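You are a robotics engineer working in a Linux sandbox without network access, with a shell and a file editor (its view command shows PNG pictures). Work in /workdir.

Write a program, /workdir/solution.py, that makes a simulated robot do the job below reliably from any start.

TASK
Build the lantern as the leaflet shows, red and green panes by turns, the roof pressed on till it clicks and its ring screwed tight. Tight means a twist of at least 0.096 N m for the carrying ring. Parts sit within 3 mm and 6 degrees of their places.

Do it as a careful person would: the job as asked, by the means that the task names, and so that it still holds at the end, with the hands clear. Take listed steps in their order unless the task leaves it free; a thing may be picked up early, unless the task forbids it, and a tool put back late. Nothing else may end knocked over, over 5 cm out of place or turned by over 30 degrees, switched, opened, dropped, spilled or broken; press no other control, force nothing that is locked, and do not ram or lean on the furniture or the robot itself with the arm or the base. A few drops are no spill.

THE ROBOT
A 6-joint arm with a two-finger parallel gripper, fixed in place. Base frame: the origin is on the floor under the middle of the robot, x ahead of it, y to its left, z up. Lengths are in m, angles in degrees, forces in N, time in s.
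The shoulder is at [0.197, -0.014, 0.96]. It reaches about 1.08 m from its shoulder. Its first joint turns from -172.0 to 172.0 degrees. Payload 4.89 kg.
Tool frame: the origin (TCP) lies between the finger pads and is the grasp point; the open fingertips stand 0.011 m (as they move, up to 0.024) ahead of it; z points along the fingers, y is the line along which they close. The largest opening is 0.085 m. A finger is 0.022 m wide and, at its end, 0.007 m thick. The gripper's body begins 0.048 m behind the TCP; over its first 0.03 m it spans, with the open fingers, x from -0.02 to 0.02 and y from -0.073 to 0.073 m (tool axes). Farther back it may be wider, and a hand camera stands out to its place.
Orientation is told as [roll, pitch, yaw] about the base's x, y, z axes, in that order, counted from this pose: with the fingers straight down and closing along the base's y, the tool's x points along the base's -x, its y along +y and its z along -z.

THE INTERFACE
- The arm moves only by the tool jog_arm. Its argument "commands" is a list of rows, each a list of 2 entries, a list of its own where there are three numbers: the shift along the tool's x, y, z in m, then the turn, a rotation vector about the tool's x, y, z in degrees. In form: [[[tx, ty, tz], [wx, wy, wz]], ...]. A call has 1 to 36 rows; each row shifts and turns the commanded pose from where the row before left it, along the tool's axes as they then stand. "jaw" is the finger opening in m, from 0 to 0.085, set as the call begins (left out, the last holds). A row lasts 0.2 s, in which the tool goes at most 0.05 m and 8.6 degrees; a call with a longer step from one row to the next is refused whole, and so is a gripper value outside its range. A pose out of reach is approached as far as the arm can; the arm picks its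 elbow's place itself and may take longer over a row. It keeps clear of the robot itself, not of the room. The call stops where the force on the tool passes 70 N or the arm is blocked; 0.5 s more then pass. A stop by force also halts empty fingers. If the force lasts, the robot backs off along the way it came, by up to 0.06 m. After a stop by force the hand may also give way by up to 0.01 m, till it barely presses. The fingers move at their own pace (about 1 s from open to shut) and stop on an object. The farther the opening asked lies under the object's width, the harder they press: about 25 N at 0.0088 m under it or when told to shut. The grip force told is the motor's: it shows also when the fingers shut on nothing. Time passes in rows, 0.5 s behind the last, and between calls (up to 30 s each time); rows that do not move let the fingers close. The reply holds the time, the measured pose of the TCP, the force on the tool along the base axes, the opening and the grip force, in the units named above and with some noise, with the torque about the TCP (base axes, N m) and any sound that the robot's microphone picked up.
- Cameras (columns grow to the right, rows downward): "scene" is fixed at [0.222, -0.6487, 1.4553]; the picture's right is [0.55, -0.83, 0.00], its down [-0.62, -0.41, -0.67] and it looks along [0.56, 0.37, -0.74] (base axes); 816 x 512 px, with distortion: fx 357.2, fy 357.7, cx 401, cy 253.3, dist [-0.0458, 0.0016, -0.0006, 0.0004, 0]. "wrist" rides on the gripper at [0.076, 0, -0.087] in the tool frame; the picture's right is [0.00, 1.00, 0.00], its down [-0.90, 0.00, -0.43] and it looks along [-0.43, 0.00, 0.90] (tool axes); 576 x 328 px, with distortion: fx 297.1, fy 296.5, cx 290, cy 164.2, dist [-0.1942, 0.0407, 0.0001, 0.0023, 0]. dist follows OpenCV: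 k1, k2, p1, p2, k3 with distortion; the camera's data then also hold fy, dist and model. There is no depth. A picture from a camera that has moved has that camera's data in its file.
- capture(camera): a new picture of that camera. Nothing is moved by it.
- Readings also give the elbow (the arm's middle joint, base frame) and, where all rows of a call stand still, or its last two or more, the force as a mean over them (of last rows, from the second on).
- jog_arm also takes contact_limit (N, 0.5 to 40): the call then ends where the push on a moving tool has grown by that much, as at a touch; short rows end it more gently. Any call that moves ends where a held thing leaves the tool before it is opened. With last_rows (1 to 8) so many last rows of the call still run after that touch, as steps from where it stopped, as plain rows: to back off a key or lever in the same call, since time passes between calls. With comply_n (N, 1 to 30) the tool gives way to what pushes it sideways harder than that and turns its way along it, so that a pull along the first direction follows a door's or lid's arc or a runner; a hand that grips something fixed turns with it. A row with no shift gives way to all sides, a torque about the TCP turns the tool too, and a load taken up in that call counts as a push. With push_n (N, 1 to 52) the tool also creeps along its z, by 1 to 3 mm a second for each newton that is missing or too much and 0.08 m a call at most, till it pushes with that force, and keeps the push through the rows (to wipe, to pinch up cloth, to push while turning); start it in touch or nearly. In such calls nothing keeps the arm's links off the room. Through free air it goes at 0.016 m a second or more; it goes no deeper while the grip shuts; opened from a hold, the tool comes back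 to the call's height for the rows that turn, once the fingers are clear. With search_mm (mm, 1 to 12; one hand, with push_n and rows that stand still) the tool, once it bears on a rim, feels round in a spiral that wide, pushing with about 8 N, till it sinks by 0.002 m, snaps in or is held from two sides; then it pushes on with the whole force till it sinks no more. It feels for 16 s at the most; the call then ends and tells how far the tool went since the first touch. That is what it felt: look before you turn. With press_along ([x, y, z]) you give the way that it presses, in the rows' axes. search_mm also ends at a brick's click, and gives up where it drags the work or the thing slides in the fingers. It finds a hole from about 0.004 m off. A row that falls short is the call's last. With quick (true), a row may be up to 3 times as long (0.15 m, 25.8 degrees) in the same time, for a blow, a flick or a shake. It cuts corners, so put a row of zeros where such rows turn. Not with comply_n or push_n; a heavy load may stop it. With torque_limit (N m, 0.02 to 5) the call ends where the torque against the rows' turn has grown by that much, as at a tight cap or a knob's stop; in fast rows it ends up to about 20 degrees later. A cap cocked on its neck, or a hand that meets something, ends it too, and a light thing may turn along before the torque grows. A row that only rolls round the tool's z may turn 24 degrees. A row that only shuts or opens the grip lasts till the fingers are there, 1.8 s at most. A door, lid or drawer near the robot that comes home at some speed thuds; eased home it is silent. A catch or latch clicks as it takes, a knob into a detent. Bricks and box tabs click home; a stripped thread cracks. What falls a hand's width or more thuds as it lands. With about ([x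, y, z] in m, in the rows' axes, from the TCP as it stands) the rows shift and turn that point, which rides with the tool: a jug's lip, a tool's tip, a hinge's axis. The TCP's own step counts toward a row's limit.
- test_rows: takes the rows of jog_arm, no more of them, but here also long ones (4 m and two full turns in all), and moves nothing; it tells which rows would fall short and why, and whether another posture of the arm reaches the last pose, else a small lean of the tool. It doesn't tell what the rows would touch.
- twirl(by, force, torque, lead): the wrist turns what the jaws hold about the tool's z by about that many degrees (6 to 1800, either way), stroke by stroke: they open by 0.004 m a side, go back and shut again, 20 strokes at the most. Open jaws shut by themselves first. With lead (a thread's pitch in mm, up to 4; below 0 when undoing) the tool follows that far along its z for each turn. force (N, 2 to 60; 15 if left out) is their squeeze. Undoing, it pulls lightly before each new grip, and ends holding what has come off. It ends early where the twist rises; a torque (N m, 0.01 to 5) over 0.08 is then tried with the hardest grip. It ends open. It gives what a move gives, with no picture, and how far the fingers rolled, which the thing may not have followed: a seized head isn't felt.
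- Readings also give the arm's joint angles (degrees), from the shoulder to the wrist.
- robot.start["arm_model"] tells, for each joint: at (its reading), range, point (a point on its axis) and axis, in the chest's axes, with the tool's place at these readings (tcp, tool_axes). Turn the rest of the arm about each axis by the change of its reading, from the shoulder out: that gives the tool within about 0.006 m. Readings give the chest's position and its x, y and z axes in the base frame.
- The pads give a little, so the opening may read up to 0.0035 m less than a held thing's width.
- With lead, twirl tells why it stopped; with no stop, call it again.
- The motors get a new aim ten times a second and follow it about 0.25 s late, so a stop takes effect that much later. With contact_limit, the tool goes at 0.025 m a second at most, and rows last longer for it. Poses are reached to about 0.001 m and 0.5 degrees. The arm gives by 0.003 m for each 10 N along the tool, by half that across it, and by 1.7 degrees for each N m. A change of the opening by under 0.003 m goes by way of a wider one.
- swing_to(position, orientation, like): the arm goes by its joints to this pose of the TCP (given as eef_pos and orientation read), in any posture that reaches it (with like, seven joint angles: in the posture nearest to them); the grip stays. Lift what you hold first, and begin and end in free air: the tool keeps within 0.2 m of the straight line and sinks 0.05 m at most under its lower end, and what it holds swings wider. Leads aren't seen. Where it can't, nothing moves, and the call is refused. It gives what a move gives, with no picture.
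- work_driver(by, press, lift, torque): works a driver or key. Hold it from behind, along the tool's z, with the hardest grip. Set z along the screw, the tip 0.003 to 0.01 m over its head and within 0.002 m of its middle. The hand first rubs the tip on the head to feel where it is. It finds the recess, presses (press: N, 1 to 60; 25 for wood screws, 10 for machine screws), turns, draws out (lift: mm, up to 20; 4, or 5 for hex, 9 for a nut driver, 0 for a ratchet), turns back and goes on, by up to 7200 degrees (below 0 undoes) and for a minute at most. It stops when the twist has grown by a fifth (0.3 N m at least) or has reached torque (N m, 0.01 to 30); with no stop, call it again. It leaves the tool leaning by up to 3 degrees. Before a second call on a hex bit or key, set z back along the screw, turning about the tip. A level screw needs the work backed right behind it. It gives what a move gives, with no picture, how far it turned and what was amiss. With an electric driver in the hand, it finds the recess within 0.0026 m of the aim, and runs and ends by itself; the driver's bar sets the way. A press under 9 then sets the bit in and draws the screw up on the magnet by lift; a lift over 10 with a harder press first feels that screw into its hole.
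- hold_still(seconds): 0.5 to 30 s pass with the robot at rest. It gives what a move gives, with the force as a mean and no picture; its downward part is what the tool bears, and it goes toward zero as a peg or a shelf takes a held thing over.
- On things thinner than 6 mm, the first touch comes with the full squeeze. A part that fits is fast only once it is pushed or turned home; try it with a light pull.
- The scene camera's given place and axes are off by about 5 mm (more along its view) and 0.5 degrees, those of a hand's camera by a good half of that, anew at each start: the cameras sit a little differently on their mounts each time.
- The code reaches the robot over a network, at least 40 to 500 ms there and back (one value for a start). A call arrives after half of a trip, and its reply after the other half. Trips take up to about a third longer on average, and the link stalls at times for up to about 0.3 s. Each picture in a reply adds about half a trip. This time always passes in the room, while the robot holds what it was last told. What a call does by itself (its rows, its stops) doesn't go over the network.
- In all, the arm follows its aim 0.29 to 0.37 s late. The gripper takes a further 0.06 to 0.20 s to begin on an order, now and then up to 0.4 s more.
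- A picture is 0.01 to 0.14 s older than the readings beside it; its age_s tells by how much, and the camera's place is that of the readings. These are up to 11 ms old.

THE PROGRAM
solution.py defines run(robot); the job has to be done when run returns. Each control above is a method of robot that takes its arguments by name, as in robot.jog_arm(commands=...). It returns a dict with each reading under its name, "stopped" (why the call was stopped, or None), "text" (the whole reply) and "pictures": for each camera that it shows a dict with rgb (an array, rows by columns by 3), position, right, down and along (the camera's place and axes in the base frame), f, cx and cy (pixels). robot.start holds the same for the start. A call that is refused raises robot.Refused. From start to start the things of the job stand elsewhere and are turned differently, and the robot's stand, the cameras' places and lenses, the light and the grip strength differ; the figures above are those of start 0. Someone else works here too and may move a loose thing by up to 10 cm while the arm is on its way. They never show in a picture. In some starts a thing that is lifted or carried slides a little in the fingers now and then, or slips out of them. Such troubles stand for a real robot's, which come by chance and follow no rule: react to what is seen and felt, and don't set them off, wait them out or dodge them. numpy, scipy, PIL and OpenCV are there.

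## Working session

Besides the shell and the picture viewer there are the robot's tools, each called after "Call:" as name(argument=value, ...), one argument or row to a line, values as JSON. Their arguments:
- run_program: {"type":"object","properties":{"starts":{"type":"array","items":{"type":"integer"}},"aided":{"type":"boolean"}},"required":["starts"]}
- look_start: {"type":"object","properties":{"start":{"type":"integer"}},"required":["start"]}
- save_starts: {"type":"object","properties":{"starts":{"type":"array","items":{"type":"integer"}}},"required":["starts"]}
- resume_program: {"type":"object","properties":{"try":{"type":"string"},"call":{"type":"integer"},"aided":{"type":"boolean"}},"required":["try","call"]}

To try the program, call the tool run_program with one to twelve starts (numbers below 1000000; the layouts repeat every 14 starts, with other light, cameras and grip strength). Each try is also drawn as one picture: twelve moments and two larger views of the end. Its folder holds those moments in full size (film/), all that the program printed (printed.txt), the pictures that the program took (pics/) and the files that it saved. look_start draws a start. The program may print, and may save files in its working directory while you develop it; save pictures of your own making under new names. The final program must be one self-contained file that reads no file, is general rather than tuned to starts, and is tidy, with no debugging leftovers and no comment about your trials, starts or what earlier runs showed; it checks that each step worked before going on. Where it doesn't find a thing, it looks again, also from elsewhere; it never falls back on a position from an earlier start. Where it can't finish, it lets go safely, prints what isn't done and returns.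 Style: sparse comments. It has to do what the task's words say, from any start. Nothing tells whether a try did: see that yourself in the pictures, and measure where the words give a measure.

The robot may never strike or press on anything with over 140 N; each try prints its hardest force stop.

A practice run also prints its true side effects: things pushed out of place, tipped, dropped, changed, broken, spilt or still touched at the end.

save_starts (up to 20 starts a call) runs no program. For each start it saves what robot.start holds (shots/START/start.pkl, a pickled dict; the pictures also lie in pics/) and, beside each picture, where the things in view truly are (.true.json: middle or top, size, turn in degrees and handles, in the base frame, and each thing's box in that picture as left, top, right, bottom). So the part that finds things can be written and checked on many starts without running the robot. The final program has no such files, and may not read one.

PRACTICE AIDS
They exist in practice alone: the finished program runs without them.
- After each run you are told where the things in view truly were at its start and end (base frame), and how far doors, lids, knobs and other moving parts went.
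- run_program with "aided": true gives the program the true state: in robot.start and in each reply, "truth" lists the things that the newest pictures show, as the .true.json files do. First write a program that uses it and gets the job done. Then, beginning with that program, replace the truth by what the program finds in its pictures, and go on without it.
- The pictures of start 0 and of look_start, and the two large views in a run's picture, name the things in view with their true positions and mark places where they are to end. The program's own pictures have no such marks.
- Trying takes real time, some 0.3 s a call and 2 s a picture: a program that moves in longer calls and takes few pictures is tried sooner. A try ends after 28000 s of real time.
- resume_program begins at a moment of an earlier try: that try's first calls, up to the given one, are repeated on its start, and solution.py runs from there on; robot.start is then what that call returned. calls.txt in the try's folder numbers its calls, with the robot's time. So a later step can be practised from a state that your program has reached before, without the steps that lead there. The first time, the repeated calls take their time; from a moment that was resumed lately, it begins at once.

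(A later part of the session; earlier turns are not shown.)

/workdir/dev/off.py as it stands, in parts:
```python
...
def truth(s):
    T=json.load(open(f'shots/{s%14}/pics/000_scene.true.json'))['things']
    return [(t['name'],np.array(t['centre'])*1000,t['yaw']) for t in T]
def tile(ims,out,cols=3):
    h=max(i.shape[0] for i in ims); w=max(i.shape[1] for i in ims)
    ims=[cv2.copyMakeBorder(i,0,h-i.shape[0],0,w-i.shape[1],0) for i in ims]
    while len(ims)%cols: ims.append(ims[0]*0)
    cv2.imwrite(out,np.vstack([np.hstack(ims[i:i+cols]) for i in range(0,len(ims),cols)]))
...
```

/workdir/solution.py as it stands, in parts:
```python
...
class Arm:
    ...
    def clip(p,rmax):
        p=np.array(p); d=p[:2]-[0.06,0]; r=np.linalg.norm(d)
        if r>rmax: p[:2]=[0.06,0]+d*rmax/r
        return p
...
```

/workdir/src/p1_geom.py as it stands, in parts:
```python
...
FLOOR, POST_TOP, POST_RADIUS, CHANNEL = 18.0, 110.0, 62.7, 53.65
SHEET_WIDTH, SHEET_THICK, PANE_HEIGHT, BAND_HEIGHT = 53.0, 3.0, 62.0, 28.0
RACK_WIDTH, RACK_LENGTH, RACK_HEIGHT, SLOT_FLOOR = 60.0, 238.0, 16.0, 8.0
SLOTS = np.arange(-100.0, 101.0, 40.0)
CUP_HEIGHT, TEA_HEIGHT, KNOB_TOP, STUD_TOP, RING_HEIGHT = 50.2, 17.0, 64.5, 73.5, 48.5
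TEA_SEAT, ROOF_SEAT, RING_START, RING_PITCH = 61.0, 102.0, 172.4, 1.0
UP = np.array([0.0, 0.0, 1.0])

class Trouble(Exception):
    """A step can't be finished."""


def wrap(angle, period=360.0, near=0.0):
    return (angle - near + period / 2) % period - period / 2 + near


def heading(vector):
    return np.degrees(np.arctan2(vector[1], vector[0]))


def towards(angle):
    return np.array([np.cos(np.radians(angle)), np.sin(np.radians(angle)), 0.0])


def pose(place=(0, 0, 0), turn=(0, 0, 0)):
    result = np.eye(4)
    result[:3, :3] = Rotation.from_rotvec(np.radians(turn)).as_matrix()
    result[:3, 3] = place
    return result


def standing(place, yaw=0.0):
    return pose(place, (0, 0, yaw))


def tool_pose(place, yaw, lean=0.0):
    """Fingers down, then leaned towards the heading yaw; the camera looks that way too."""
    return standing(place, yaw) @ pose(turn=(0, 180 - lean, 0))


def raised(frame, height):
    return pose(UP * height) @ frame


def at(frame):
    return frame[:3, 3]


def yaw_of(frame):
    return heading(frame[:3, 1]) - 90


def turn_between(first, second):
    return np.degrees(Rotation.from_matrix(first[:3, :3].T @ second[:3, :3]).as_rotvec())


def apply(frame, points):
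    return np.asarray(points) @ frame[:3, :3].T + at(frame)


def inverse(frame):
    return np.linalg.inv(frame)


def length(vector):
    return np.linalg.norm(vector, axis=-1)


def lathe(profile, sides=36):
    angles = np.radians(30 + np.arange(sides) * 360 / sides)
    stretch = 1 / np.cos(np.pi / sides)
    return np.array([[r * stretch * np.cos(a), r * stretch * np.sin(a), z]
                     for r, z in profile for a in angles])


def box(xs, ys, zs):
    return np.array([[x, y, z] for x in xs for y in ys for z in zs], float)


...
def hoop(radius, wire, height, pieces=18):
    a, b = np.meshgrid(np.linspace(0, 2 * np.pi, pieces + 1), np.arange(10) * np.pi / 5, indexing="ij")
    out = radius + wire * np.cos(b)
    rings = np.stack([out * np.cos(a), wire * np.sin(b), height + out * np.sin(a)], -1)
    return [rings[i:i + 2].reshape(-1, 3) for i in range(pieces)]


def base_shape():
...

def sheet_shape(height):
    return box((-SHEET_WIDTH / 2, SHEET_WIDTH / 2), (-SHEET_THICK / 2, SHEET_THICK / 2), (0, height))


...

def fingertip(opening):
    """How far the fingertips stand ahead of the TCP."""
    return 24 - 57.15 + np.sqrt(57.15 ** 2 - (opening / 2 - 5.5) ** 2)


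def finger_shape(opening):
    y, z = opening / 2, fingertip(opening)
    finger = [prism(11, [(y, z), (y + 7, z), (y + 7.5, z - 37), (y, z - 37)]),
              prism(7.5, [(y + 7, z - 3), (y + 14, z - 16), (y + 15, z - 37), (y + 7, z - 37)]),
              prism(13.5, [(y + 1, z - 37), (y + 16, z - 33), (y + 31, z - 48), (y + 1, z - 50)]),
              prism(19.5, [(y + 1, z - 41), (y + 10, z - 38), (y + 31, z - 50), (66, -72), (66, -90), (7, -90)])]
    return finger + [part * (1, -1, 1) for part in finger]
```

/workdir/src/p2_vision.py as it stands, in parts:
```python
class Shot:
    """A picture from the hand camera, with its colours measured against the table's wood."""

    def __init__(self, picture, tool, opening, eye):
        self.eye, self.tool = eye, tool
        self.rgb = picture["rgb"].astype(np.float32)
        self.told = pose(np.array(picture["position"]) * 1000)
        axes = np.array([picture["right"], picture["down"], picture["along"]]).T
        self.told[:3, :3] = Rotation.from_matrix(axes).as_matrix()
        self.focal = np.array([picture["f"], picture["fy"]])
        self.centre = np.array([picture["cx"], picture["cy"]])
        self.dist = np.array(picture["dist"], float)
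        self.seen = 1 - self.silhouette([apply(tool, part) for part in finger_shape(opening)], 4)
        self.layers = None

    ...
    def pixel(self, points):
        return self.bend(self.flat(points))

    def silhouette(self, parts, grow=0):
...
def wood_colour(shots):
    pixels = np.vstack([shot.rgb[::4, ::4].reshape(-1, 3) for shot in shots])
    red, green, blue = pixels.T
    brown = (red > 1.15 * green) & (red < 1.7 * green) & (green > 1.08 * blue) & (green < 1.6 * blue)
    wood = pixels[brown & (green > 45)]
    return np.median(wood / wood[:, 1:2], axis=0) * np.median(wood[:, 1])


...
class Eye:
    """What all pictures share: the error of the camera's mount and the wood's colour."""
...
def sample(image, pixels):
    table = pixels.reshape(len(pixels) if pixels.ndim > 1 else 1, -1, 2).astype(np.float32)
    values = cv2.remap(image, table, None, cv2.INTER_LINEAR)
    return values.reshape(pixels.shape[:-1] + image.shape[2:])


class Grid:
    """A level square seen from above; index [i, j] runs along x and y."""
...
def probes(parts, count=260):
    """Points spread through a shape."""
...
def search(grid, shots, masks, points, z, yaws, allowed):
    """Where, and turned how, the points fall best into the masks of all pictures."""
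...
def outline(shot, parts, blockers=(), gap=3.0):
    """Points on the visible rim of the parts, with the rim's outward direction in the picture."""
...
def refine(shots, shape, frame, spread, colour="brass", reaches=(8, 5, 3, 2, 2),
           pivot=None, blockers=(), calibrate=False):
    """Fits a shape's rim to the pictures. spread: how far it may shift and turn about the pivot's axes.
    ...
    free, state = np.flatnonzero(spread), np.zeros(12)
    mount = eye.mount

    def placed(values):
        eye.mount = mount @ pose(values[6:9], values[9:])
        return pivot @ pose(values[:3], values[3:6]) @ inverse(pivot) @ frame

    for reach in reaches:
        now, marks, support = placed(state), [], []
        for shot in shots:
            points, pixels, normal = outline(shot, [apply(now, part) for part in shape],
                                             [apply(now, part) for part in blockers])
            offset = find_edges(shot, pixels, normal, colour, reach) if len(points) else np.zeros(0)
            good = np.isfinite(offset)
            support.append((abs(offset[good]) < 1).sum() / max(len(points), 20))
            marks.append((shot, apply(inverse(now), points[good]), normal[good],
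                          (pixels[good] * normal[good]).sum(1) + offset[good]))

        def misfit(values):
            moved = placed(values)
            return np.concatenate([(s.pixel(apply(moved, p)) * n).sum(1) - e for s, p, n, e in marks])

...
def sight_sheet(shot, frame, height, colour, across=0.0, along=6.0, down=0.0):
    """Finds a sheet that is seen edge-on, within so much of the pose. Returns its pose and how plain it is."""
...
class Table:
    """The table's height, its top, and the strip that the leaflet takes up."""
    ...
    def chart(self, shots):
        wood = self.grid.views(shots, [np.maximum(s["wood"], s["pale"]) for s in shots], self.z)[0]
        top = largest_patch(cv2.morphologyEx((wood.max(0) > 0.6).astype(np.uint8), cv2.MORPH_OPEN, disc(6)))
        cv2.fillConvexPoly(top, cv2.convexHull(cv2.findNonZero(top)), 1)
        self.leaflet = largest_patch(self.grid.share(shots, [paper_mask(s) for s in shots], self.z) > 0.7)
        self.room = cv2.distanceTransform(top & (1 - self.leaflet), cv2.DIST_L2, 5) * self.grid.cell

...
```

```bash
cd /workdir; python3 - <<'E'
s=open('src/p1_geom.py').read()
a=s.index('def sheet_shape'); b=s.index('def fingertip')
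s=s[:a]+'''def slabs(width, depth, height, across=1, along=1):
    """A box, cut into smaller ones."""
    xs, ys = np.linspace(-width / 2, width / 2, across + 1), np.linspace(-depth / 2, depth / 2, along + 1)
    return [box(xs[i:i + 2], ys[j:j + 2], (0, height)) for i in range(across) for j in range(along)]


def racked_shape(height):
    return [slabs(SHEET_WIDTH, SHEET_THICK, height)[0] + (0, y, SLOT_FLOOR) for y in SLOTS]


def placed(frame, shape):
    return [apply(frame, part) for part in shape]


# A shape is a list of convex parts.
SHEETS = {"red": PANE_HEIGHT, "green": PANE_HEIGHT, "band": BAND_HEIGHT}
SHAPES = {
    "base": base_shape(),
    "roof": [lathe([(62.6, 0), (62.6, 11.1), (54.5, 15.6)], 6),
             lathe([(54.5, 15.6), (42.8, 32.7), (27.9, 44.8), (12.2, 51)], 6),
             lathe([(12.2, 40), (12.2, 64.5)]), lathe([(2.2, 50), (2.2, STUD_TOP)], 12)],
    "cup": [lathe([(15.8, 0), (15.8, 1.4), (7.1, 8.5)]), lathe([(7.1, 5), (7.1, 40)]),
            lathe([(7.1, 32.8), (22.2, 42.6), (22.2, CUP_HEIGHT)])],
    "ring": [lathe([(10.15, 0), (10.15, 3.1), (7.3, 5.7)], 24),
             lathe([(7.3, 3), (7.3, 13.4), (3, 16.4)], 24)] + hoop(14.9, 2.63, 31),
    "tea": [lathe([(19, TEA_HEIGHT - 0.01), (19, TEA_HEIGHT)])],
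    "rack": slabs(RACK_WIDTH, RACK_LENGTH, RACK_HEIGHT),
    **{kind: slabs(SHEET_WIDTH, SHEET_THICK, height) for kind, height in SHEETS.items()},
}
BULK = {**SHAPES, "rack": slabs(RACK_WIDTH - 6, RACK_LENGTH + 30, RACK_HEIGHT, 3, 14),
        **{kind: slabs(SHEET_WIDTH, SHEET_THICK, height, 8) for kind, height in SHEETS.items()}}
PERIOD = {"base": 60, "roof": 60, "ring": 180, "rack": 180}


'''+s[b:]
s=s.replace("CUP_HEIGHT, TEA_HEIGHT, KNOB_TOP, STUD_TOP, RING_HEIGHT = 50.2, 17.0, 64.5, 73.5, 48.5","CUP_HEIGHT, TEA_HEIGHT, STUD_TOP, PEG_TOP = 50.2, 17.0, 73.5, 28.0")
s=s.replace('''class Trouble(Exception):
    """A step can't be finished."""
''','''class Trouble(Exception):
    """A step can't be finished."""


class Lost(Trouble):
    """The part is not where it was thought to be: not in the hand, or not in its place."""
''')
open('src/p1_geom.py','w').write(s)
s=open('src/p2_vision.py').read()
s=s.replace('''    def __init__(self, picture, tool, opening, eye):''','''    def __init__(self, picture, tool, opening, eye):''')
s=s.replace("[apply(tool, part) for part in finger_shape(opening)]","placed(tool, finger_shape(opening))")
s=s.replace("def placed(values)","def moved_by(values)").replace("placed(state)","moved_by(state)").replace("moved = placed(values)","moved = moved_by(values)")
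s=s.replace('''outline(shot, [apply(now, part) for part in shape],
                                             [apply(now, part) for part in blockers])''','''outline(shot, placed(now, shape), placed(now, blockers))''')
open('src/p2_vision.py','w').write(s)
E
cat > src/p3_arm.py <<'E'


# The arm's links.
PAN_AXIS, UPPER_ARM, FOREARM, SIDESTEP, WRIST, HAND = np.array([60.0, 0.0, 960.0]), 425, 392, 134, 100, 242
STRETCH, ROLL_LIMIT = 812, 170
STILL = [[0, 0, 0], [0, 0, 0]]


def radius(place):
    return length(np.asarray(place)[..., :2] - PAN_AXIS[:2])


def bearing(place):
    return heading(np.asarray(place)[:2] - PAN_AXIS[:2])


def polar(distance, angle, z):
    return PAN_AXIS * (1, 1, 0) + towards(angle) * distance + UP * z


class Posture:
    """How the arm stands for a pose of the tool."""

    def __init__(self, tool):
        x, z = tool[:3, 0], tool[:3, 2]
        wrist = at(tool) - HAND * z
        self.pan = bearing(wrist) - np.degrees(np.arcsin(SIDESTEP / max(radius(wrist), SIDESTEP)))
        side = towards(self.pan + 90)
        ahead = np.cross(z, side) / length(np.cross(z, side))
        self.roll = np.degrees(np.arctan2(-x @ np.cross(z, ahead), -x @ ahead))
        self.chain = [at(tool) - 150 * z, wrist, wrist - WRIST * ahead, wrist - WRIST * ahead - SIDESTEP * side]
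        self.stretch = length(self.chain[-1] - PAN_AXIS)
        self.possible = self.stretch < STRETCH and abs(self.roll) < ROLL_LIMIT

    def balls(self):
        """The wrist and the forearm as balls: x, y, z, radius."""
        way = (self.chain[-1] - PAN_AXIS) / self.stretch
        along = min((UPPER_ARM ** 2 - FOREARM ** 2 + self.stretch ** 2) / (2 * self.stretch), UPPER_ARM)
        upward = np.cross(way, towards(self.pan + 90))
        chain = self.chain + [PAN_AXIS + way * along + upward * np.sqrt(UPPER_ARM ** 2 - along ** 2)]
        centres = np.vstack([np.linspace(a, b, int(length(b - a) / 25) + 2) for a, b in zip(chain, chain[1:])])
        return np.c_[centres, np.full(len(centres), 46.0)]


def hand_balls(opening):
    """The fingers, the gripper's body and the camera as balls in the tool's frame."""
    points = []
    for part in finger_shape(opening):
        for side in part.reshape(2, -1, 3):
            points += [np.linspace(a, b, int(length(b - a) / 6) + 1, endpoint=False)
                       for a, b in zip(side, np.roll(side, -1, 0))]
    points = np.vstack(points)
    points = np.vstack([points, points[points[:, 0] > 0] * (0, 1, 1)])
    body = [(0, 0, -70, 22), (0, 0, -105, 42), (0, 0, -130, 42), (76, 0, -87, 34), (50, 0, -115, 28)]
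    return np.vstack([np.c_[points, np.ones(len(points))], body])


def columns(parts):
    """Upright cylinders around the parts: x, y, radius, top."""
    return np.array([[*p[:, :2].mean(0), length(p[:, :2] - p[:, :2].mean(0)).max(), p[:, 2].max()] for p in parts])


def clearance(tool, hand, obstacles):
    balls = np.vstack([np.c_[apply(tool, hand[:, :3]), hand[:, 3]], Posture(tool).balls()])
    aside = length(balls[:, None, :2] - obstacles[:, :2]) - obstacles[:, 2]
    above = balls[:, 2:3] - obstacles[:, 3]
    gap = np.where((aside > 0) & (above > 0), np.hypot(aside, above), np.maximum(aside, above))
    return (gap - balls[:, 3:]).min()


def within_reach(tool):
    """The pose, leaned outward as little as the arm needs."""
    axis = towards(bearing(at(tool)) - 90)
    for lean in np.arange(0, 40, 0.5):
        leaned = pose(at(tool), axis * lean) @ pose(-at(tool)) @ tool
        if Posture(leaned).stretch < STRETCH + 1:
            return leaned
    return tool


def waypoints(start, goal, step):
    """Poses along a straight line, with the hand turning the way that its last joint allows."""
    def numbers(tool):
        axis = np.cross(-UP, tool[:3, 2])
        swing = axis * np.degrees(np.arctan2(length(axis), -tool[2, 2])) / max(length(axis), 1e-9)
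        posture = Posture(tool)
        return np.r_[at(tool), swing, wrap(yaw_of(pose(turn=-swing) @ tool), near=posture.pan - posture.roll)]

    first, last = numbers(start), numbers(goal)
    change = last - first
    count = int(np.ceil(max(length(change[:3]) / step, (length(change[3:6]) + abs(change[6])) / 7, 0.01)))
    return [within_reach(pose(v[:3], v[3:6]) @ tool_pose((0, 0, 0), v[6]))
            for v in np.linspace(first, last, count + 1)[1:]]


class Arm:
    def __init__(self, robot):
        self.robot, self.eye, self.sounds = robot, Eye(), []
        self.holding = False
        self.read(robot.start)

    def read(self, reply):
        turn = Rotation.from_euler("xyz", reply["orientation"], degrees=True).as_rotvec()
        self.tool = pose(np.array(reply["eef_pos"]) * 1000, np.degrees(turn)) @ pose(turn=(0, 180, 0))
        self.opening = reply["gripper_width"] * 1000
        self.force = np.array(reply.get("mean force", reply["ft_force"]), float)
        self.twist = -np.array(reply["wrist_torque"], float) @ self.tool[:3, 2]
        self.stopped = reply.get("stopped") or ""
        if reply.get("heard"):
            self.sounds.append(str(reply["heard"]))

    def heard(self, sound):
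        return any(sound in entry for entry in self.sounds)

    def look(self):
        reply = self.robot.capture(camera="wrist")
        self.read(reply)
        return Shot(reply["pictures"]["wrist"], self.tool, self.opening, self.eye)

    def jog(self, rows, opening=None, **options):
        """Runs rows given in mm and degrees. True if something stopped them."""
        if opening is not None:
            options["jaw"] = float(np.clip(opening, 0, 85)) / 1000
        for first in range(0, len(rows), 36):
            commands = [[[float(v) / 1000 for v in shift], [float(v) for v in turn]]
                        for shift, turn in rows[first:first + 36]]
            self.read(self.robot.jog_arm(commands=commands, **options))
            if self.holding and (self.opening < self.holding - 1.5 or "left the tool" in self.stopped):
                self.holding = False
                raise Lost("it slipped out of the fingers")
            if self.stopped:
                return True
        return False

    def follow(self, frames, **options):
        rows = []
        for before, after in zip([self.tool] + frames, frames):
            shift, turn = at(inverse(before) @ after), turn_between(before, after)
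            count = int(max(length(shift) / 49, length(turn) / 8.5)) + 1
            rows += [[pose(turn=-turn * k / count)[:3, :3] @ shift / count, turn / count] for k in range(count)]
        return self.jog(rows, **options)

    def move(self, goal, step=40, **options):
        return self.follow(waypoints(self.tool, goal, step), **options)

    def travel(self, goal, height, opening=None):
        """Up to that height, across, and down to the goal."""
        height = max(height, min(at(self.tool)[2], at(goal)[2]))
        frames, start = [], self.tool
        for stop in (raised(start, max(height - at(start)[2], 0)), raised(goal, max(height - at(goal)[2], 0)), goal):
            if length(at(stop) - at(start)) + length(turn_between(start, stop)) > 1:
                frames += waypoints(start, stop, 30 if self.holding else 42)
                frames.append(frames[-1])
                start = stop
        if self.follow(frames or [goal], opening=opening):
            raise Trouble("the arm was stopped on its way: " + self.stopped)

    def settle(self, goal, ahead=20.0, tolerance=0.45, tries=6):
        """Brings the point so far ahead of the TCP onto that of the goal, by the arm's own readings."""
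        point = np.array([0, 0, ahead])
        if length(at(goal) - at(self.tool)) > 3:
            self.move(goal, 15)
        for _ in range(tries):
            miss, turn = apply(goal, point) - apply(self.tool, point), turn_between(self.tool, goal)
            turn = 0.7 * turn * (length(turn) > 0.45)
            if length(miss[:2]) < tolerance and abs(miss[2]) < 1.2 and not turn.any():
                break
            self.jog([[0.7 * miss @ self.tool[:3, :3] - np.cross(np.radians(turn), point), turn], STILL])

    def feel(self, way, stages, limit):
        """Goes along a way in stages of (distance, step), past light rubbing. True if it met something."""
        origin, ends = at(self.tool), np.cumsum([distance for distance, _ in stages])
        for _ in range(8):
            before = gone = (at(self.tool) - origin) @ way
            rows = []
            while gone < ends[-1] - 0.2:
                step = min(stages[np.searchsorted(ends, gone + 0.1)][1], ends[-1] - gone)
                rows.append([way @ self.tool[:3, :3] * step, (0, 0, 0)])
                gone += step
            if not self.jog(rows, contact_limit=limit):
                return False
            if (at(self.tool) - origin) @ way - before < 0.8:
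                break
        return True

    def grip(self):
        self.jog([STILL] * 3, opening=0)
        return self.opening

    def release(self, opening):
        self.holding = False
        self.jog([STILL] * 2, opening=opening)
E
cat > src/p4_job.py <<'E'


# Where each part is gripped: height on the part, how far behind the fingertips, opening to come with, width.
GRIPS = {"cup": (46, 13, 62, 43.6), "tea": (13.5, 5, 56, 38.1), "roof": (58, 5.5, 44, 25.5), "ring": (31, 15, 30, 6),
         "red": (52, 10, 16, 2.9), "green": (52, 10, 16, 2.9), "band": (20, 8, 16, 2.9)}
COLOURS = {"tea": "white", "rack": "pale", "band": "grey", "red": "red", "green": "green"}
SITE_RADIUS = 828
PECKS = [(0, 0), (0, 1.1), (0, -1.1), (1.6, 0), (-1.6, 0), (1.4, 1.8), (-1.4, -1.8), (1.4, -1.8), (-1.4, 1.8),
         (3.2, 0), (-3.2, 0), (0, 3), (0, -3)]


class Thing:
    def __init__(self, kind, frame):
        self.kind, self.frame = kind, frame
        self.hold = None

    @property
    def place(self):
        return at(self.frame)

    def parts(self, shapes=SHAPES):
        return placed(self.frame, shapes[self.kind])


def grasp_pose(point, behind, width, yaw, lean):
    return tool_pose(point, yaw, lean) @ pose((0, 0, behind - fingertip(width)))


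def backed(tool, distance):
    return tool @ pose((0, 0, -distance))


def view_pose(target, distance, yaw, slant):
    """The pose from which the camera looks at the target, at that slant from upright."""
    return tool_pose(target, yaw, slant - 25.4) @ pose(-np.array([76 - 0.429 * distance, 0, 0.903 * distance - 87]))


class Job:
    def __init__(self, robot):
        self.arm = Arm(robot)
        self.table = self.base = self.held = None
        self.loose, self.racks, self.built, self.free_slots = [], [], [], []
        self.cruise = POST_TOP + 25

    # Finding things

    def look(self):
        shot = self.arm.look()
        if self.held:
            shot.seen *= 1 - shot.silhouette(placed(shot.tool @ self.held.hold, SHAPES[self.held.kind]), 6)
        return shot

    def sweep(self, shift=0):
        """Pictures of the whole table."""
        shots = []
        for distance, lean, angles in ((590, 0, (-66, -44, -22, 0)), (760, 6, (-6, -24, -42, -60))):
            for angle in np.add(angles, shift):
                goal = tool_pose(polar(distance, angle, 1130), angle, lean)
                self.arm.travel(goal, 1130, None if self.held else 85)
                shots.append(self.look())
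        return shots

    def assembled(self):
        return [part for thing in self.built for part in thing.parts()]

    def fit(self, thing, shots, reaches=(10, 7, 5, 3, 2, 2), spread=6.0, blockers=()):
        """Corrects a standing thing's pose if the pictures bear it out."""
        blockers = self.assembled() if thing is self.base else blockers
        frame, support = refine(shots, SHAPES[thing.kind], thing.frame, (spread, spread, 0, 0, 0, 15 * (thing.kind in PERIOD)),
                                COLOURS.get(thing.kind, "brass"), reaches, blockers=blockers)
        if np.sort(support)[-2:].mean() < 0.4:
            return False
        thing.frame = frame
        return True

    def detect(self, thing, shots, others, layer=None, shape=None, blockers=()):
        """Searches the whole table for a standing thing, leaving out what the others cover."""
        grid, parts = self.table.grid, [part for other in others for part in other.parts()]
        masks = [shot[layer or COLOURS.get(thing.kind, "brass")] * (1 - shot.silhouette(parts, 3)) for shot in shots]
        allowed = self.table.allows(grid.places())
        period = PERIOD.get(thing.kind, 1)
        yaws = np.arange(0, period, {"rack": 5, "ring": 30}.get(thing.kind, 10))
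        for _ in range(4):
            score, frame = search(grid, shots, masks, probes(shape or SHAPES[thing.kind]), self.table.z, yaws, allowed)
            if score < 0.35:
                break
            if thing is self.base and not self.racks:
                frame, _ = refine(shots, SHAPES["base"], frame, (10, 10, 10, 0, 0, 20), calibrate=True)
                self.table.z = at(frame)[2]
            thing.frame = frame
            if self.fit(thing, shots, (8, 5, 3, 2, 2), blockers=blockers):
                return True
            allowed &= length(grid.places() - at(frame)[:2]) > 30
        return False

    def take_stock(self, shots):
        """Finds every part of the kit; returns the name of the first that it misses."""
        self.arm.eye.mount, self.arm.eye.wood = np.eye(4), wood_colour(shots)
        self.table = Table(shots)
        self.base, self.loose, self.racks = Thing("base", np.eye(4)), [], []
        if not self.detect(self.base, shots, []):
            return "base"
        self.table.chart(shots)
        for kind in ("roof", "cup", "ring", "tea"):
            thing = Thing(kind, np.eye(4))
            if not self.detect(thing, shots, [self.base] + self.loose):
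                return kind
            self.loose.append(thing)
        for height in (PANE_HEIGHT, BAND_HEIGHT):
            rack, sheets, glass = Thing("rack", np.eye(4)), racked_shape(height), height == PANE_HEIGHT
            if not self.detect(rack, shots, [self.base] + self.loose + self.racks,
                               "glass" if glass else None, sheets if glass else None, sheets):
                return "rack"
            self.racks.append(rack)
            for y in SLOTS:
                sheet = Thing("band", rack.frame @ pose((0, y, SLOT_FLOOR)))
                if glass:
                    points = apply(sheet.frame, probes(SHAPES["red"], 60))
                    sheet.kind = max(("red", "green"), key=lambda colour: sum(
                        sample(shot[colour] * shot.seen, shot.pixel(points)).sum() for shot in shots))
                sheet.rack, sheet.slot = rack, y
                self.loose.append(sheet)
        kinds = [thing.kind for thing in self.loose]
        return None if kinds.count("red") == kinds.count("green") == 3 else "three red and three green panes"

    def survey(self):
        for shift in (0, 9, -9):
            self.overview = self.sweep(shift)
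            missing = self.take_stock(self.overview)
            if not missing:
                return
        raise Trouble("could not find the " + missing)

    def seek(self, thing):
        """Looks over the table again for a thing that isn't where it was."""
        for shift in (0, 9):
            shots, known = self.sweep(shift), []
            for other in [self.base] + self.loose:
                if other.kind not in SHEETS and not self.fit(other, shots):
                    before = other.frame
                    if not self.detect(other, shots, known):
                        other.frame = before
                        continue
                known.append(other)
            if thing in known:
                return
        raise Trouble("could not find the " + thing.kind)

    def measure_base(self, calibrate=False):
        """Close views of the base from several sides; they also tell how the camera sits on its mount."""
        for _ in range(3):
            centre, shots = self.base.place + UP * 60, []
            for turn, slant in ((-130, 25), (-60, 45), (0, 20), (60, 45), (130, 25))[::1 if calibrate else 2]:
                goal = view_pose(centre, 230, bearing(centre) + turn, slant)
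                goal = within_reach(raised(goal, max(self.safe_height() + 10 - at(goal)[2], 0)))
                self.arm.travel(goal, self.safe_height() + 10, None if self.held else 85)
                shots.append(self.look())
            mount = self.arm.eye.mount
            frame, support = refine(shots, SHAPES["base"], self.base.frame, (10, 10, 10 * calibrate, 0, 0, 20),
                                    reaches=(14, 10, 7, 5, 3, 2, 2), blockers=self.assembled(), calibrate=calibrate)
            if support.min() > 0.3 and support.mean() > 0.5:
                self.base.frame = frame
                return
            self.arm.eye.mount = mount
            self.seek(self.base)
        raise Trouble("could not measure the base")

    def calibrate(self):
        self.measure_base(calibrate=True)
        rise, self.table.z = self.base.place[2] - self.table.z, self.base.place[2]
        for thing in self.loose + self.racks:
            thing.frame = raised(thing.frame, rise)
        for rack, height in zip(self.racks, (PANE_HEIGHT, BAND_HEIGHT)):
            self.fit(rack, self.overview, blockers=racked_shape(height))
        for thing in self.loose:
            if thing.kind in SHEETS:
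                thing.frame = thing.rack.frame @ pose((0, thing.slot, SLOT_FLOOR))
            else:
                self.fit(thing, self.overview)

    # Planning

    def safe_height(self):
        """The TCP's height at which the fingers and what they hold pass over everything."""
        return self.table.z + self.cruise + (at(self.held.hold)[2] if self.held else 24)

    def obstacles(self, *skipped):
        parts = [part for thing in [self.base] + self.loose + self.racks if thing not in skipped for part in thing.parts(BULK)]
        if self.base not in skipped:
            parts += placed(self.base.frame, self.assembled())
        rim = self.table.leaflet_rim()
        return np.vstack([columns(parts), np.c_[rim, np.tile((8, self.table.z + 280), (len(rim), 1))]])

    def best_grasp(self, point, behind, opening, width, yaws, obstacles, leans=range(0, 57, 4), headroom=45):
        """The most upright grasp within reach that has room; returns its yaw and lean."""
        hand, best = hand_balls(opening), (np.inf, None)
        obstacles = obstacles[length(obstacles[:, :2] - point[:2]) < 600]
        options = [(abs(lean) + 10 * (lean != 0) + 0.04 * abs(wrap(yaw - bearing(point))), yaw, lean)
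                   for yaw in yaws for size in leans for lean in {size, -size}]
        for cost, yaw, lean in sorted(options):
            if cost >= best[0]:
                break
            tool = grasp_pose(point, behind, width, yaw, lean)
            if not all(Posture(t).possible for t in (tool, raised(tool, 20), backed(tool, headroom))):
                continue
            lowest = (apply(tool, hand[:, :3])[:, 2] - hand[:, 3]).min() - self.table.z
            room = min(clearance(t, hand, obstacles) for t in (tool, backed(tool, headroom / 2), backed(tool, headroom)))
            cost += 0.8 * max(12 - room, 0)
            if lowest > 0.5 and room > 1.5 and cost < best[0]:
                best = (cost, (yaw, lean))
        return best[1]

    def plan(self, thing, obstacles=None):
        height, behind, opening, width = GRIPS[thing.kind]
        point = apply(thing.frame, (0, 0, height))
        obstacles = self.obstacles(thing, getattr(thing, "rack", None)) if obstacles is None else obstacles
        if thing.kind in SHEETS or thing.kind == "ring":
            yaws = yaw_of(thing.frame) + np.array([0, 180])
        else:
            yaws = bearing(point) + np.arange(0, 360, 10)
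        return self.best_grasp(point, behind, opening, width, yaws, obstacles)

    def free_spots(self, size, obstacles):
        """Places well within reach, with how much room each has beyond that radius."""
        places = self.table.grid.places()[::4, ::4].reshape(-1, 2)
        places = places[(radius(places) > 560) & (radius(places) < SITE_RADIUS - 12) & self.table.allows(places, size + 8)]
        return places, (length(places[:, None] - obstacles[:, :2]) - obstacles[:, 2]).min(1) - size

    # Handling

    def approach(self, tool, opening):
        """From the hover to the grasp, by touch."""
        self.arm.settle(backed(tool, 22), tolerance=0.6, tries=3)
        if self.arm.feel(tool[:3, 2], [(22, 3)], 5) and length(at(self.arm.tool) - at(tool)) > 4:
            self.arm.move(backed(tool, 45), 15)
            raise Lost("the fingers met something")
        self.arm.settle(tool, tolerance=0.8, tries=2)

    def sight(self, thing):
        """Checks, from just above it, that the thing is where it was; False if it has to be planned anew."""
        shot, before = self.look(), thing.frame
        if thing.kind in SHEETS:
            frame, plain = sight_sheet(shot, before, SHEETS[thing.kind], COLOURS[thing.kind], across=6, along=12)
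            if plain < 0.4:
                raise Lost("it isn't in its slot")
            x, y, _ = at(inverse(before) @ frame)
            thing.frame = before @ pose((x, np.clip(y, -2.5, 2.5), 0))
        elif not self.fit(thing, [shot], (16, 12, 8, 5, 3, 2, 2)):
            raise Lost("it isn't where it stood")
        return length(thing.place - at(before)) < 8

    def pick(self, thing):
        """Grips the thing and lifts it; returns the tool's lean."""
        height, behind, opening, width = GRIPS[thing.kind]
        for _ in range(4):
            choice = self.plan(thing)
            if not choice:
                raise Trouble("no way to grip the " + thing.kind)
            yaw, lean = choice
            tool = grasp_pose(apply(thing.frame, (0, 0, height)), behind, width, yaw, lean)
            self.arm.travel(backed(tool, 45), self.safe_height(), opening)
            if self.sight(thing):
                break
        if thing.kind == "ring":
            yaw = wrap(yaw_of(thing.frame), 180, yaw)
        self.approach(grasp_pose(apply(thing.frame, (0, 0, height)), behind, width, yaw, lean), opening)
        if abs(self.arm.grip() - width) > 1.6:
            self.arm.release(opening)
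            self.arm.move(backed(self.arm.tool, 45), 15)
            raise Lost("the fingers shut on the wrong width")
        if thing.kind != "roof":
            thing.frame = standing(thing.place, yaw_of(self.arm.tool))
        thing.hold = inverse(self.arm.tool) @ thing.frame
        thing.hold[1, 3] -= apply(thing.hold, (0, 0, height))[1]
        self.arm.holding, self.held = self.arm.opening, thing
        self.arm.move(raised(self.arm.tool, 20), 5)
        return lean

    def let_go(self):
        thing, self.held = self.held, None
        self.arm.release(GRIPS[thing.kind][3] + (9 if thing.kind in SHEETS else 12))
        thing.frame = self.arm.tool @ thing.hold

    def held_height(self):
        return at(self.arm.tool @ self.held.hold)[2]

    def lower_into(self, seat, entry, limit=5, slack=1.5):
        """Lowers the held part to its seat through an opening so much higher, pecking around if it catches."""
        arm, hold, found = self.arm, self.held.hold, []
        ahead = length(at(hold))
        for x, y in PECKS:
            arm.settle(raised(seat @ pose((x, y, 0)) @ inverse(hold), entry + 6), ahead)
            quick = max(entry - 12, 0)
            arm.feel(-UP, [(12, 2), (quick, 5), (entry - quick - 2, 2)], limit)
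            left = self.held_height() - at(seat)[2]
            if left < max(slack, entry / 2):
                return left
            found.append(left)
            arm.move(raised(arm.tool, entry + 6 - left), 5)
        raise Trouble("the %s doesn't go into its place" % self.held.kind)

    def set_down(self, thing, avoid=None):
        """Sets the held thing onto a free spot within easy reach."""
        obstacles = self.obstacles(thing)
        places, room = self.free_spots(25, obstacles if avoid is None else np.vstack([obstacles, avoid]))
        hand = hand_balls(GRIPS[thing.kind][2])
        cost = length(places - thing.place[:2]) + 8 * np.maximum(60 - room, 0)
        for k in np.argsort(cost)[:150]:
            for extra in (0, 30, -30):
                seat = standing([*places[k], self.table.z], yaw_of(thing.frame) + bearing(places[k]) - bearing(thing.place) + extra)
                tool = seat @ inverse(thing.hold)
                if room[k] > 12 and Posture(tool).possible and clearance(tool, hand, obstacles) > 8:
                    self.arm.travel(raised(tool, 22), self.safe_height())
                    self.arm.feel(-UP, [(12, 4), (14, 2)], 4)
                    self.let_go()
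                    self.arm.move(backed(self.arm.tool, 40), 15)
                    thing.frame = seat
                    return
        raise Trouble("no room to set the %s down" % thing.kind)

    def change_slot(self, sheet):
        """Puts the held sheet into an empty slot that an upright hand reaches."""
        for rack, slot, frame in sorted(self.free_slots, key=lambda entry: radius(at(entry[2]))):
            seat = standing(at(frame), wrap(yaw_of(frame), 180, yaw_of(sheet.frame)))
            if rack is sheet.rack and slot != sheet.slot:
                self.arm.travel(raised(seat @ inverse(sheet.hold), 30), self.safe_height())
                self.check_hold()
                self.lower_into(seat, RACK_HEIGHT - SLOT_FLOOR, 4)
                self.let_go()
                self.arm.move(backed(self.arm.tool, 40), 15)
                self.free_slots = [entry for entry in self.free_slots if entry[:2] != (rack, slot)]
                self.free_slots.append((rack, sheet.slot, rack.frame @ pose((0, sheet.slot, SLOT_FLOOR))))
                sheet.frame, sheet.slot = seat, slot
                return
        raise Trouble("no empty slot within reach")

    def take(self, thing):
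        """Ends with the thing held by an upright hand."""
        for _ in range(3):
            if self.pick(thing) == 0:
                return
            if thing.kind in SHEETS:
                self.change_slot(thing)
            else:
                self.set_down(thing)
        raise Trouble("the %s stays out of reach" % thing.kind)

    def check_hold(self, shot=None):
        """Measures how the held part has slid in the fingers."""
        thing, shot = self.held, shot or self.arm.look()
        frame = shot.tool @ thing.hold
        if thing.kind in SHEETS:
            found, plain = sight_sheet(shot, frame, SHEETS[thing.kind], COLOURS[thing.kind], along=6, down=14)
            shift = at(inverse(frame) @ found) * (plain > 0.2)
        else:
            found, support = refine([shot], SHAPES[thing.kind], frame, (1, 1, 3, 0, 0, 0), COLOURS.get(thing.kind, "brass"))
            shift = at(inverse(frame) @ found) * (support[0] > 0.4)
        thing.hold = thing.hold @ pose(np.sign(shift) * np.maximum(abs(shift) - 0.8, 0))

    def base_stayed(self, shot):
        before = self.base.frame
        found = self.fit(self.base, [shot], (5, 3, 2, 2), 2.0)
        shift = length(self.base.place - at(before)) + length(turn_between(before, self.base.frame))
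        self.base.frame = before
        return found and shift < 0.9

    def bring(self, local, turns, entry):
        """Carries the held part over its place in the base and returns that place."""
        thing = self.held
        for _ in range(3):
            seats = [self.base.frame @ local @ standing((0, 0, 0), turn) for turn in turns]
            seat = min(seats, key=lambda s: abs(Posture(s @ inverse(thing.hold)).roll - self.roll_wanted))
            self.arm.travel(raised(seat @ inverse(thing.hold), entry + 20), self.safe_height())
            if thing.kind in SHEETS:
                self.check_hold()
            if thing.kind in ("roof", "ring") or self.base_stayed(self.look()):
                return seat
            self.measure_base()
        raise Trouble("the base keeps moving")

    def install(self, kind, local, turns, entry, finish=None):
        """Takes the nearest part of that kind to its place; entry is the height of the rim that it passes."""
        thing = min((t for t in self.loose if t.kind == kind), key=lambda t: radius(t.place))
        entry -= at(local)[2]
        for _ in range(5):
            try:
                self.take(thing)
                if kind not in SHEETS:
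                    self.arm.move(raised(self.arm.tool, self.safe_height() - at(self.arm.tool)[2]), 30)
                    self.check_hold()
                source = thing.frame
                seat = self.bring(local, turns, entry)
                self.lower_into(seat, entry, 4)
                if finish:
                    finish(seat)
                else:
                    self.let_go()
                self.arm.move(raised(self.arm.tool, max(self.safe_height() - at(self.arm.tool)[2], 40)), 20)
            except Lost:
                self.held = None
                if kind not in SHEETS:
                    self.seek(thing)
                continue
            if kind in SHEETS:
                self.free_slots.append((thing.rack, thing.slot, source))
            self.loose.remove(thing)
            thing.frame = inverse(self.base.frame) @ seat
            self.built.append(thing)
            return
        raise Trouble("could not fit the " + kind)

    # The steps

    def drag_path(self, goal):
        return np.linspace(self.base.place[:2], goal, 16)

    def choose_site(self, obstacles):
        """The nearest place within reach to which the base can slide, with room for the hand at the racks."""
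        places, room = self.free_spots(75, obstacles)
        sheets = np.array([thing.place[:2] for thing in self.loose if thing.kind in SHEETS])
        good = (room > 12) & (length(places[:, None] - sheets).min(1) > 135)
        for goal in sorted(places[good], key=lambda place: length(place - self.base.place[:2])):
            gaps = length(self.drag_path(goal)[:, None] - obstacles[:, :2]) - obstacles[:, 2] - 75
            if (gaps >= np.minimum(gaps[0] - 0.5, 8)).all():
                return goal
        return None

    def drag_base(self, goal):
        way, obstacles = goal - self.base.place[:2], self.obstacles(self.base)
        for angle in sorted(yaw_of(self.base.frame) + np.arange(30, 390, 60), key=lambda a: -towards(a)[:2] @ way):
            point = self.base.place + towards(angle) * 61 + UP * 92
            choice = self.best_grasp(point, 12, 34, 17, [angle + 180], obstacles, range(0, 33, 4))
            if choice:
                break
        else:
            raise Trouble("no way to grip the base")
        tool = grasp_pose(point, 12, 17, *choice)
        self.arm.travel(backed(tool, 45), self.safe_height(), 34)
        before = self.base.frame
        if not self.fit(self.base, [self.look()]):
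            self.seek(self.base)
            return
        if length(self.base.place - at(before)) > 8:
            return
        self.approach(self.base.frame @ inverse(before) @ tool, 34)
        if 10 < self.arm.grip() < 22:
            start = at(self.arm.tool)
            self.arm.feel(np.r_[way / length(way), 0], [(length(way), 5)], 15)
            self.base.frame = pose((at(self.arm.tool) - start) * (1, 1, 0)) @ self.base.frame
        self.arm.release(30)
        self.arm.move(backed(self.arm.tool, 45), 15)
        if not self.fit(self.base, [self.look()], (16, 12, 8, 5, 3, 2, 2)):
            self.seek(self.base)

    def place_base(self):
        """Slides the base nearer if the hand can't work on it, or at the racks, where it stands."""
        for _ in range(6):
            sheets = [thing for thing in self.loose if thing.kind in SHEETS]
            if radius(self.base.place) < SITE_RADIUS and min(length(s.place - self.base.place) for s in sheets) > 120:
                return
            goal = self.choose_site(self.obstacles(self.base))
            small = [thing for thing in self.loose if thing.kind in ("cup", "tea", "ring")]
            cleared = self.choose_site(self.obstacles(self.base, *small))
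            if cleared is None:
                break
            if goal is not None and length(goal - self.base.place[:2]) < length(cleared - self.base.place[:2]) + 60:
                self.drag_base(goal)
                continue
            path = self.drag_path(cleared)
            thing = min(small, key=lambda t: length(path - t.place[:2]).min())
            try:
                self.pick(thing)
                self.set_down(thing, np.c_[path, np.tile((85, 0), (len(path), 1))])
            except Lost:
                self.held = None
                self.seek(thing)
        raise Trouble("could not bring the base within reach")

    def press_roof(self, seat):
        for force in (12, 18):
            if not self.arm.heard("snap"):
                self.arm.jog([STILL] * 6, push_n=force)
        if not self.arm.heard("snap"):
            raise Trouble("the roof didn't click")
        self.let_go()
        self.cruise = ROOF_SEAT + STUD_TOP + 25

    def mean_twist(self, count=6):
        readings = []
        for _ in range(count):
            self.arm.jog([STILL])
            readings.append(self.arm.twist)
        return np.mean(readings)

    def screw_ring(self, seat):
        arm = self.arm
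        arm.release(9)
        self.held = None
        start = arm.tool
        for stroke in range(1, 15):
            if arm.jog([[(0, 0, 0), (0, 0, 6)]] * 30, torque_limit=0.06):
                break
            arm.release(46)
            arm.jog([[(0, 0, 0), (0, 0, -22.5)]] * 8)
            arm.settle(raised(start, -min(stroke * RING_PITCH / 2, 4)), tries=3)
            arm.release(9)
        else:
            raise Trouble("the ring doesn't run down its thread")
        arm.grip()
        for _ in range(20):
            arm.jog([[(0, 0, 0), (0, 0, 1.5)]] * 2, push_n=10)
            if self.mean_twist() > 0.15:
                break
        else:
            raise Trouble("the ring doesn't get tight")
        arm.release(46)

    def build(self):
        self.roll_wanted = 0
        self.survey()
        self.place_base()
        self.calibrate()
        sides = np.arange(0, 360, 60)
        self.install("cup", pose(UP * FLOOR), sides + 90, PEG_TOP)
        self.install("tea", pose(UP * TEA_SEAT), sides + 90, FLOOR + CUP_HEIGHT)
        for kind, height, angles in (("red", FLOOR, sides[::2]), ("green", FLOOR, sides[1::2]),
                                     ("band", FLOOR + PANE_HEIGHT, sides)):
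            for angle in angles:
                self.install(kind, standing(towards(angle) * CHANNEL + UP * height, angle + 90), (0, 180), POST_TOP)
        self.arm.sounds.clear()
        self.install("roof", pose(UP * ROOF_SEAT), sides, POST_TOP, self.press_roof)
        self.roll_wanted = -90
        self.install("ring", pose(UP * RING_START), np.arange(0, 360, 10), ROOF_SEAT + STUD_TOP, self.screw_ring)
        self.arm.move(raised(self.arm.tool, 80))


def run(robot):
    job = Job(robot)
    try:
        job.build()
    except (Trouble, robot.Refused) as trouble:
        print("Not done:", trouble)
E
cat > dev/wrap.py <<'E'


# ---- development logging ----
import pickle as _pk, time as _tm, traceback as _tb
_LOG = open('log.txt', 'w', buffering=1); _S = {'n': 0, 'd': 0, 't': 0, 'calls': 0, 'truth': {}}
np.set_printoptions(precision=2, suppress=True, linewidth=220)
def _f(v):
    if isinstance(v, Thing): return '%s@%s' % (v.kind, _f(v.frame))
    if isinstance(v, np.ndarray) and v.shape == (4, 4): return '<%.1f %.1f %.1f y%.1f t%.1f>' % (*at(v), yaw_of(v), np.degrees(np.arccos(min(abs(v[2, 2]), 1))))
    if isinstance(v, np.ndarray): return str(v) if v.size < 13 else '..'
    if isinstance(v, (float, np.floating)): return '%.2f' % v
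    if isinstance(v, (tuple, list)): return '(' + ','.join(_f(x) for x in v) + ')' if len(v) < 5 else '..'
    if isinstance(v, (int, str, bool, type(None), np.integer, np.bool_)): return str(v)
    return '.'
def _log(*a): print('%6.1f #%d' % (_S['t'], _S['calls']), ' ' * _S['d'] + ' '.join(map(str, a)), file=_LOG)
def _trace(owner, name, enter=False, extra=None):
    fn = owner[name] if isinstance(owner, dict) else getattr(owner, name)
    def w(*a, **k):
        args = ','.join(_f(x) for x in a if _f(x) != '.')
        if enter: _log('>' + name, args)
        _S['d'] += 1
        try: r = fn(*a, **k)
        except Exception as e:
            _S['d'] -= 1; _log('!' + name, type(e).__name__, e); raise
        _S['d'] -= 1
        if not enter or r is not None: _log(name, args if not enter else '', '->', _f(r), extra(a, r) if extra else '')
        return r
    if isinstance(owner, dict): owner[name] = w
    else: setattr(owner, name, w)
_trace(globals(), 'refine', extra=lambda a, r: 'd' + _f(inverse(a[2]) @ r[0]))
_trace(globals(), 'search'); _trace(globals(), 'sight_sheet', extra=lambda a, r: 'd' + _f(at(inverse(a[1]) @ r[0])))
for _n in [n for n in vars(Job) if callable(getattr(Job, n)) and n not in ('look', 'assembled', 'safe_height', 'obstacles', 'held_height', 'free_spots', 'drag_path', 'fit', 'best_grasp', 'approach', 'let_go', 'build', '__init__') and not n.startswith('__')]:
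    _trace(Job, _n, enter=_n not in ('plan', 'mean_twist', 'base_stayed', 'choose_site'))
_trace(Arm, 'feel', extra=lambda a, r: _f(a[0].tool) + ' F' + _f(a[0].force)); _trace(Arm, 'grip')
_trace(Arm, 'settle', extra=lambda a, r: 'miss' + _f(apply(a[1], (0, 0, a[2] if len(a) > 2 else 20)) - apply(a[0].tool, (0, 0, a[2] if len(a) > 2 else 20))))
_read = Arm.read
def _read2(self, reply):
    _read(self, reply); _S['t'] = reply['time']; _S['calls'] += 1
    odd = {k: v for k, v in reply.items() if k not in ('stopped', 'text', 'time', 'eef_pos', 'orientation', 'ft_force', 'wrist_torque', 'gripper_width', 'grasp_force', 'joint angles', 'elbow', "joints allow a turn about the tool's z of", 'chest position', 'chest axes', 'truth', 'pictures', 'mean force', 'arm_model') and not k.startswith('stopped')}
    if odd or (self.stopped and 'as much as was asked' not in self.stopped): _log('**', self.stopped.split('; the comm')[0], odd, _f(self.tool), 'w%.1f' % self.opening)
    if abs(reply['joint angles'][6] - Posture(self.tool).roll) > 3: _log('** roll', reply['joint angles'], Posture(self.tool).roll)
Arm.read = _read2
_run = run
def run(robot):
    class R:
        Refused = robot.Refused; start = robot.start
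        def __getattr__(self, n): return getattr(robot, n)
        def capture(self, **k):
            rep = robot.capture(**k); d = dict(rep['pictures'][k['camera']])
            Rm = Rotation.from_euler('xyz', rep['orientation'], degrees=True).as_matrix() @ np.diag([-1., 1, -1])
            d.update(p=np.array(rep['eef_pos']), R=Rm, rep={a: b for a, b in rep.items() if a != 'pictures'}, mount=_S['eye'].mount, wood=_S['eye'].wood)
            _pk.dump(d, open('snap_%03d_x.pkl' % _S['n'], 'wb')); _log('snap', _S['n']); _S['n'] += 1
            return rep
    _init = Eye.__init__
    def _i(self): _init(self); _S['eye'] = self
    Eye.__init__ = _i
    t0 = _tm.time()
    try: _run(R())
    except Exception: _tb.print_exc(); _log(_tb.format_exc())
    _log('END real %.0f s, cpu %.0f' % (_tm.time() - t0, _tm.process_time()), 'mount', _f(at(_S['eye'].mount)))
E
cat > dev/build.py <<'E'
import glob,sys,os
os.chdir('/workdir')
s=''.join(open(f).read() for f in sorted(glob.glob('src/p*.py')))
if len(sys.argv)>1:
    s+=open('dev/wrap.py').read()
    for f in sys.argv[2:]: s+=open(f).read()
open('solution.py','w').write(s); compile(s,'solution.py','exec'); print(len(s.splitlines()),'lines')
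E
cat > dev/t7.py <<'E'
exec(open('/workdir/dev/off.py').read())
class FT:
    z=740.; grid=Grid((620,-370),620,3)
    def allows(s,p,m=6): p=np.asarray(p); return (p[...,0]-p[...,1])/2**.5>s.edge+m
    def leaflet_rim(s): return np.zeros((0,2))
for st in range(14):
    j=Job.__new__(Job); j.table=FT(); j.loose=[]; j.racks=[]; j.built=[]; j.held=None
    for n,c,y in truth(st):
        k={'lantern base':'base','lantern roof':'roof','candle cup':'cup','tea light':'tea','pierced band':'band'}.get(n,n.split()[0])
        t=Thing(k,standing([c[0],c[1],748 if k in SHEETS else 740],y))
        if k=='base': j.base=t
        else: j.loose.append(t)
    for ks in (('red','green'),('band',)):
        ss=[t for t in j.loose if t.kind in ks]; r=Thing('rack',standing(np.mean([t.place for t in ss],0)-8*UP,-45)); j.racks.append(r)
        for t in ss: t.rack=r
    j.table.edge=min((t.place[0]-t.place[1])/2**.5 for t in j.loose+[j.base])-90
    sh=min(length(s.place-j.base.place) for s in j.loose if s.kind in SHEETS)
    out=f'{st}: base r{radius(j.base.place):.0f} sheet {sh:.0f}'
    if radius(j.base.place)>SITE_RADIUS or sh<120:
        g=j.choose_site(j.obstacles(j.base)); small=[t for t in j.loose if t.kind in('cup','tea')]; g2=j.choose_site(j.obstacles(j.base,*small))
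        out+=f' drag {None if g is None else length(g-j.base.place[:2]).round()} {length(g2-j.base.place[:2]):.0f}'
        j.base.frame=standing([*g2,740],yaw_of(j.base.frame))
    t0=time.time()
    for t in j.loose:
        c=j.plan(t)
        if c is None: out+=f' {t.kind}:NONE'; continue
        h,b,o,w=GRIPS[t.kind]; tool=grasp_pose(apply(t.frame,(0,0,h)),b,w,*c); cl=clearance(tool,hand_balls(o),j.obstacles(t,getattr(t,'rack',None)))
        if c[1] or cl<10: out+=f' {t.kind}:y{wrap(c[0]-bearing(t.place)):.0f},l{c[1]},c{cl:.0f}'
    print(out,round(time.time()-t0,1))
E
python3 dev/build.py dev; python3 dev/t7.py
```

```text
1296 lines
0: base r712 sheet 173 0.5
1: base r824 sheet 166 red:y-47,l4,c13 cup:y-40,l12,c12 tea:y160,l-24,c10 0.9
2: base r980 sheet 200 drag None 189 red:y-43,l4,c13 cup:y0,l4,c74 tea:y-40,l-4,c2 3.6
3: base r867 sheet 177 drag 54.0 54 red:y-45,l16,c13 red:y-43,l8,c13 cup:NONE tea:y20,l4,c16 0.7
4: base r845 sheet 221 drag 33.0 33 0.4
5: base r878 sheet 239 drag 64.0 64 red:y-49,l20,c13 red:y-48,l8,c13 tea:y10,l4,c17 0.5
6: base r763 sheet 161 cup:y0,l12,c42 tea:y0,l4,c26 0.4
7: base r750 sheet 171 red:y-47,l4,c13 tea:y20,l20,c8 0.5
8: base r773 sheet 156 0.4
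9: base r722 sheet 146 red:y-49,l20,c13 red:y-48,l8,c13 cup:y0,l8,c79 0.5
10: base r607 sheet 103 drag 40.0 40 0.5
11: base r775 sheet 177 tea:y10,l16,c14 0.4
12: base r705 sheet 148 red:y-49,l20,c13 red:y-48,l8,c13 0.4
13: base r766 sheet 194 tea:y-20,l12,c14 0.4
```

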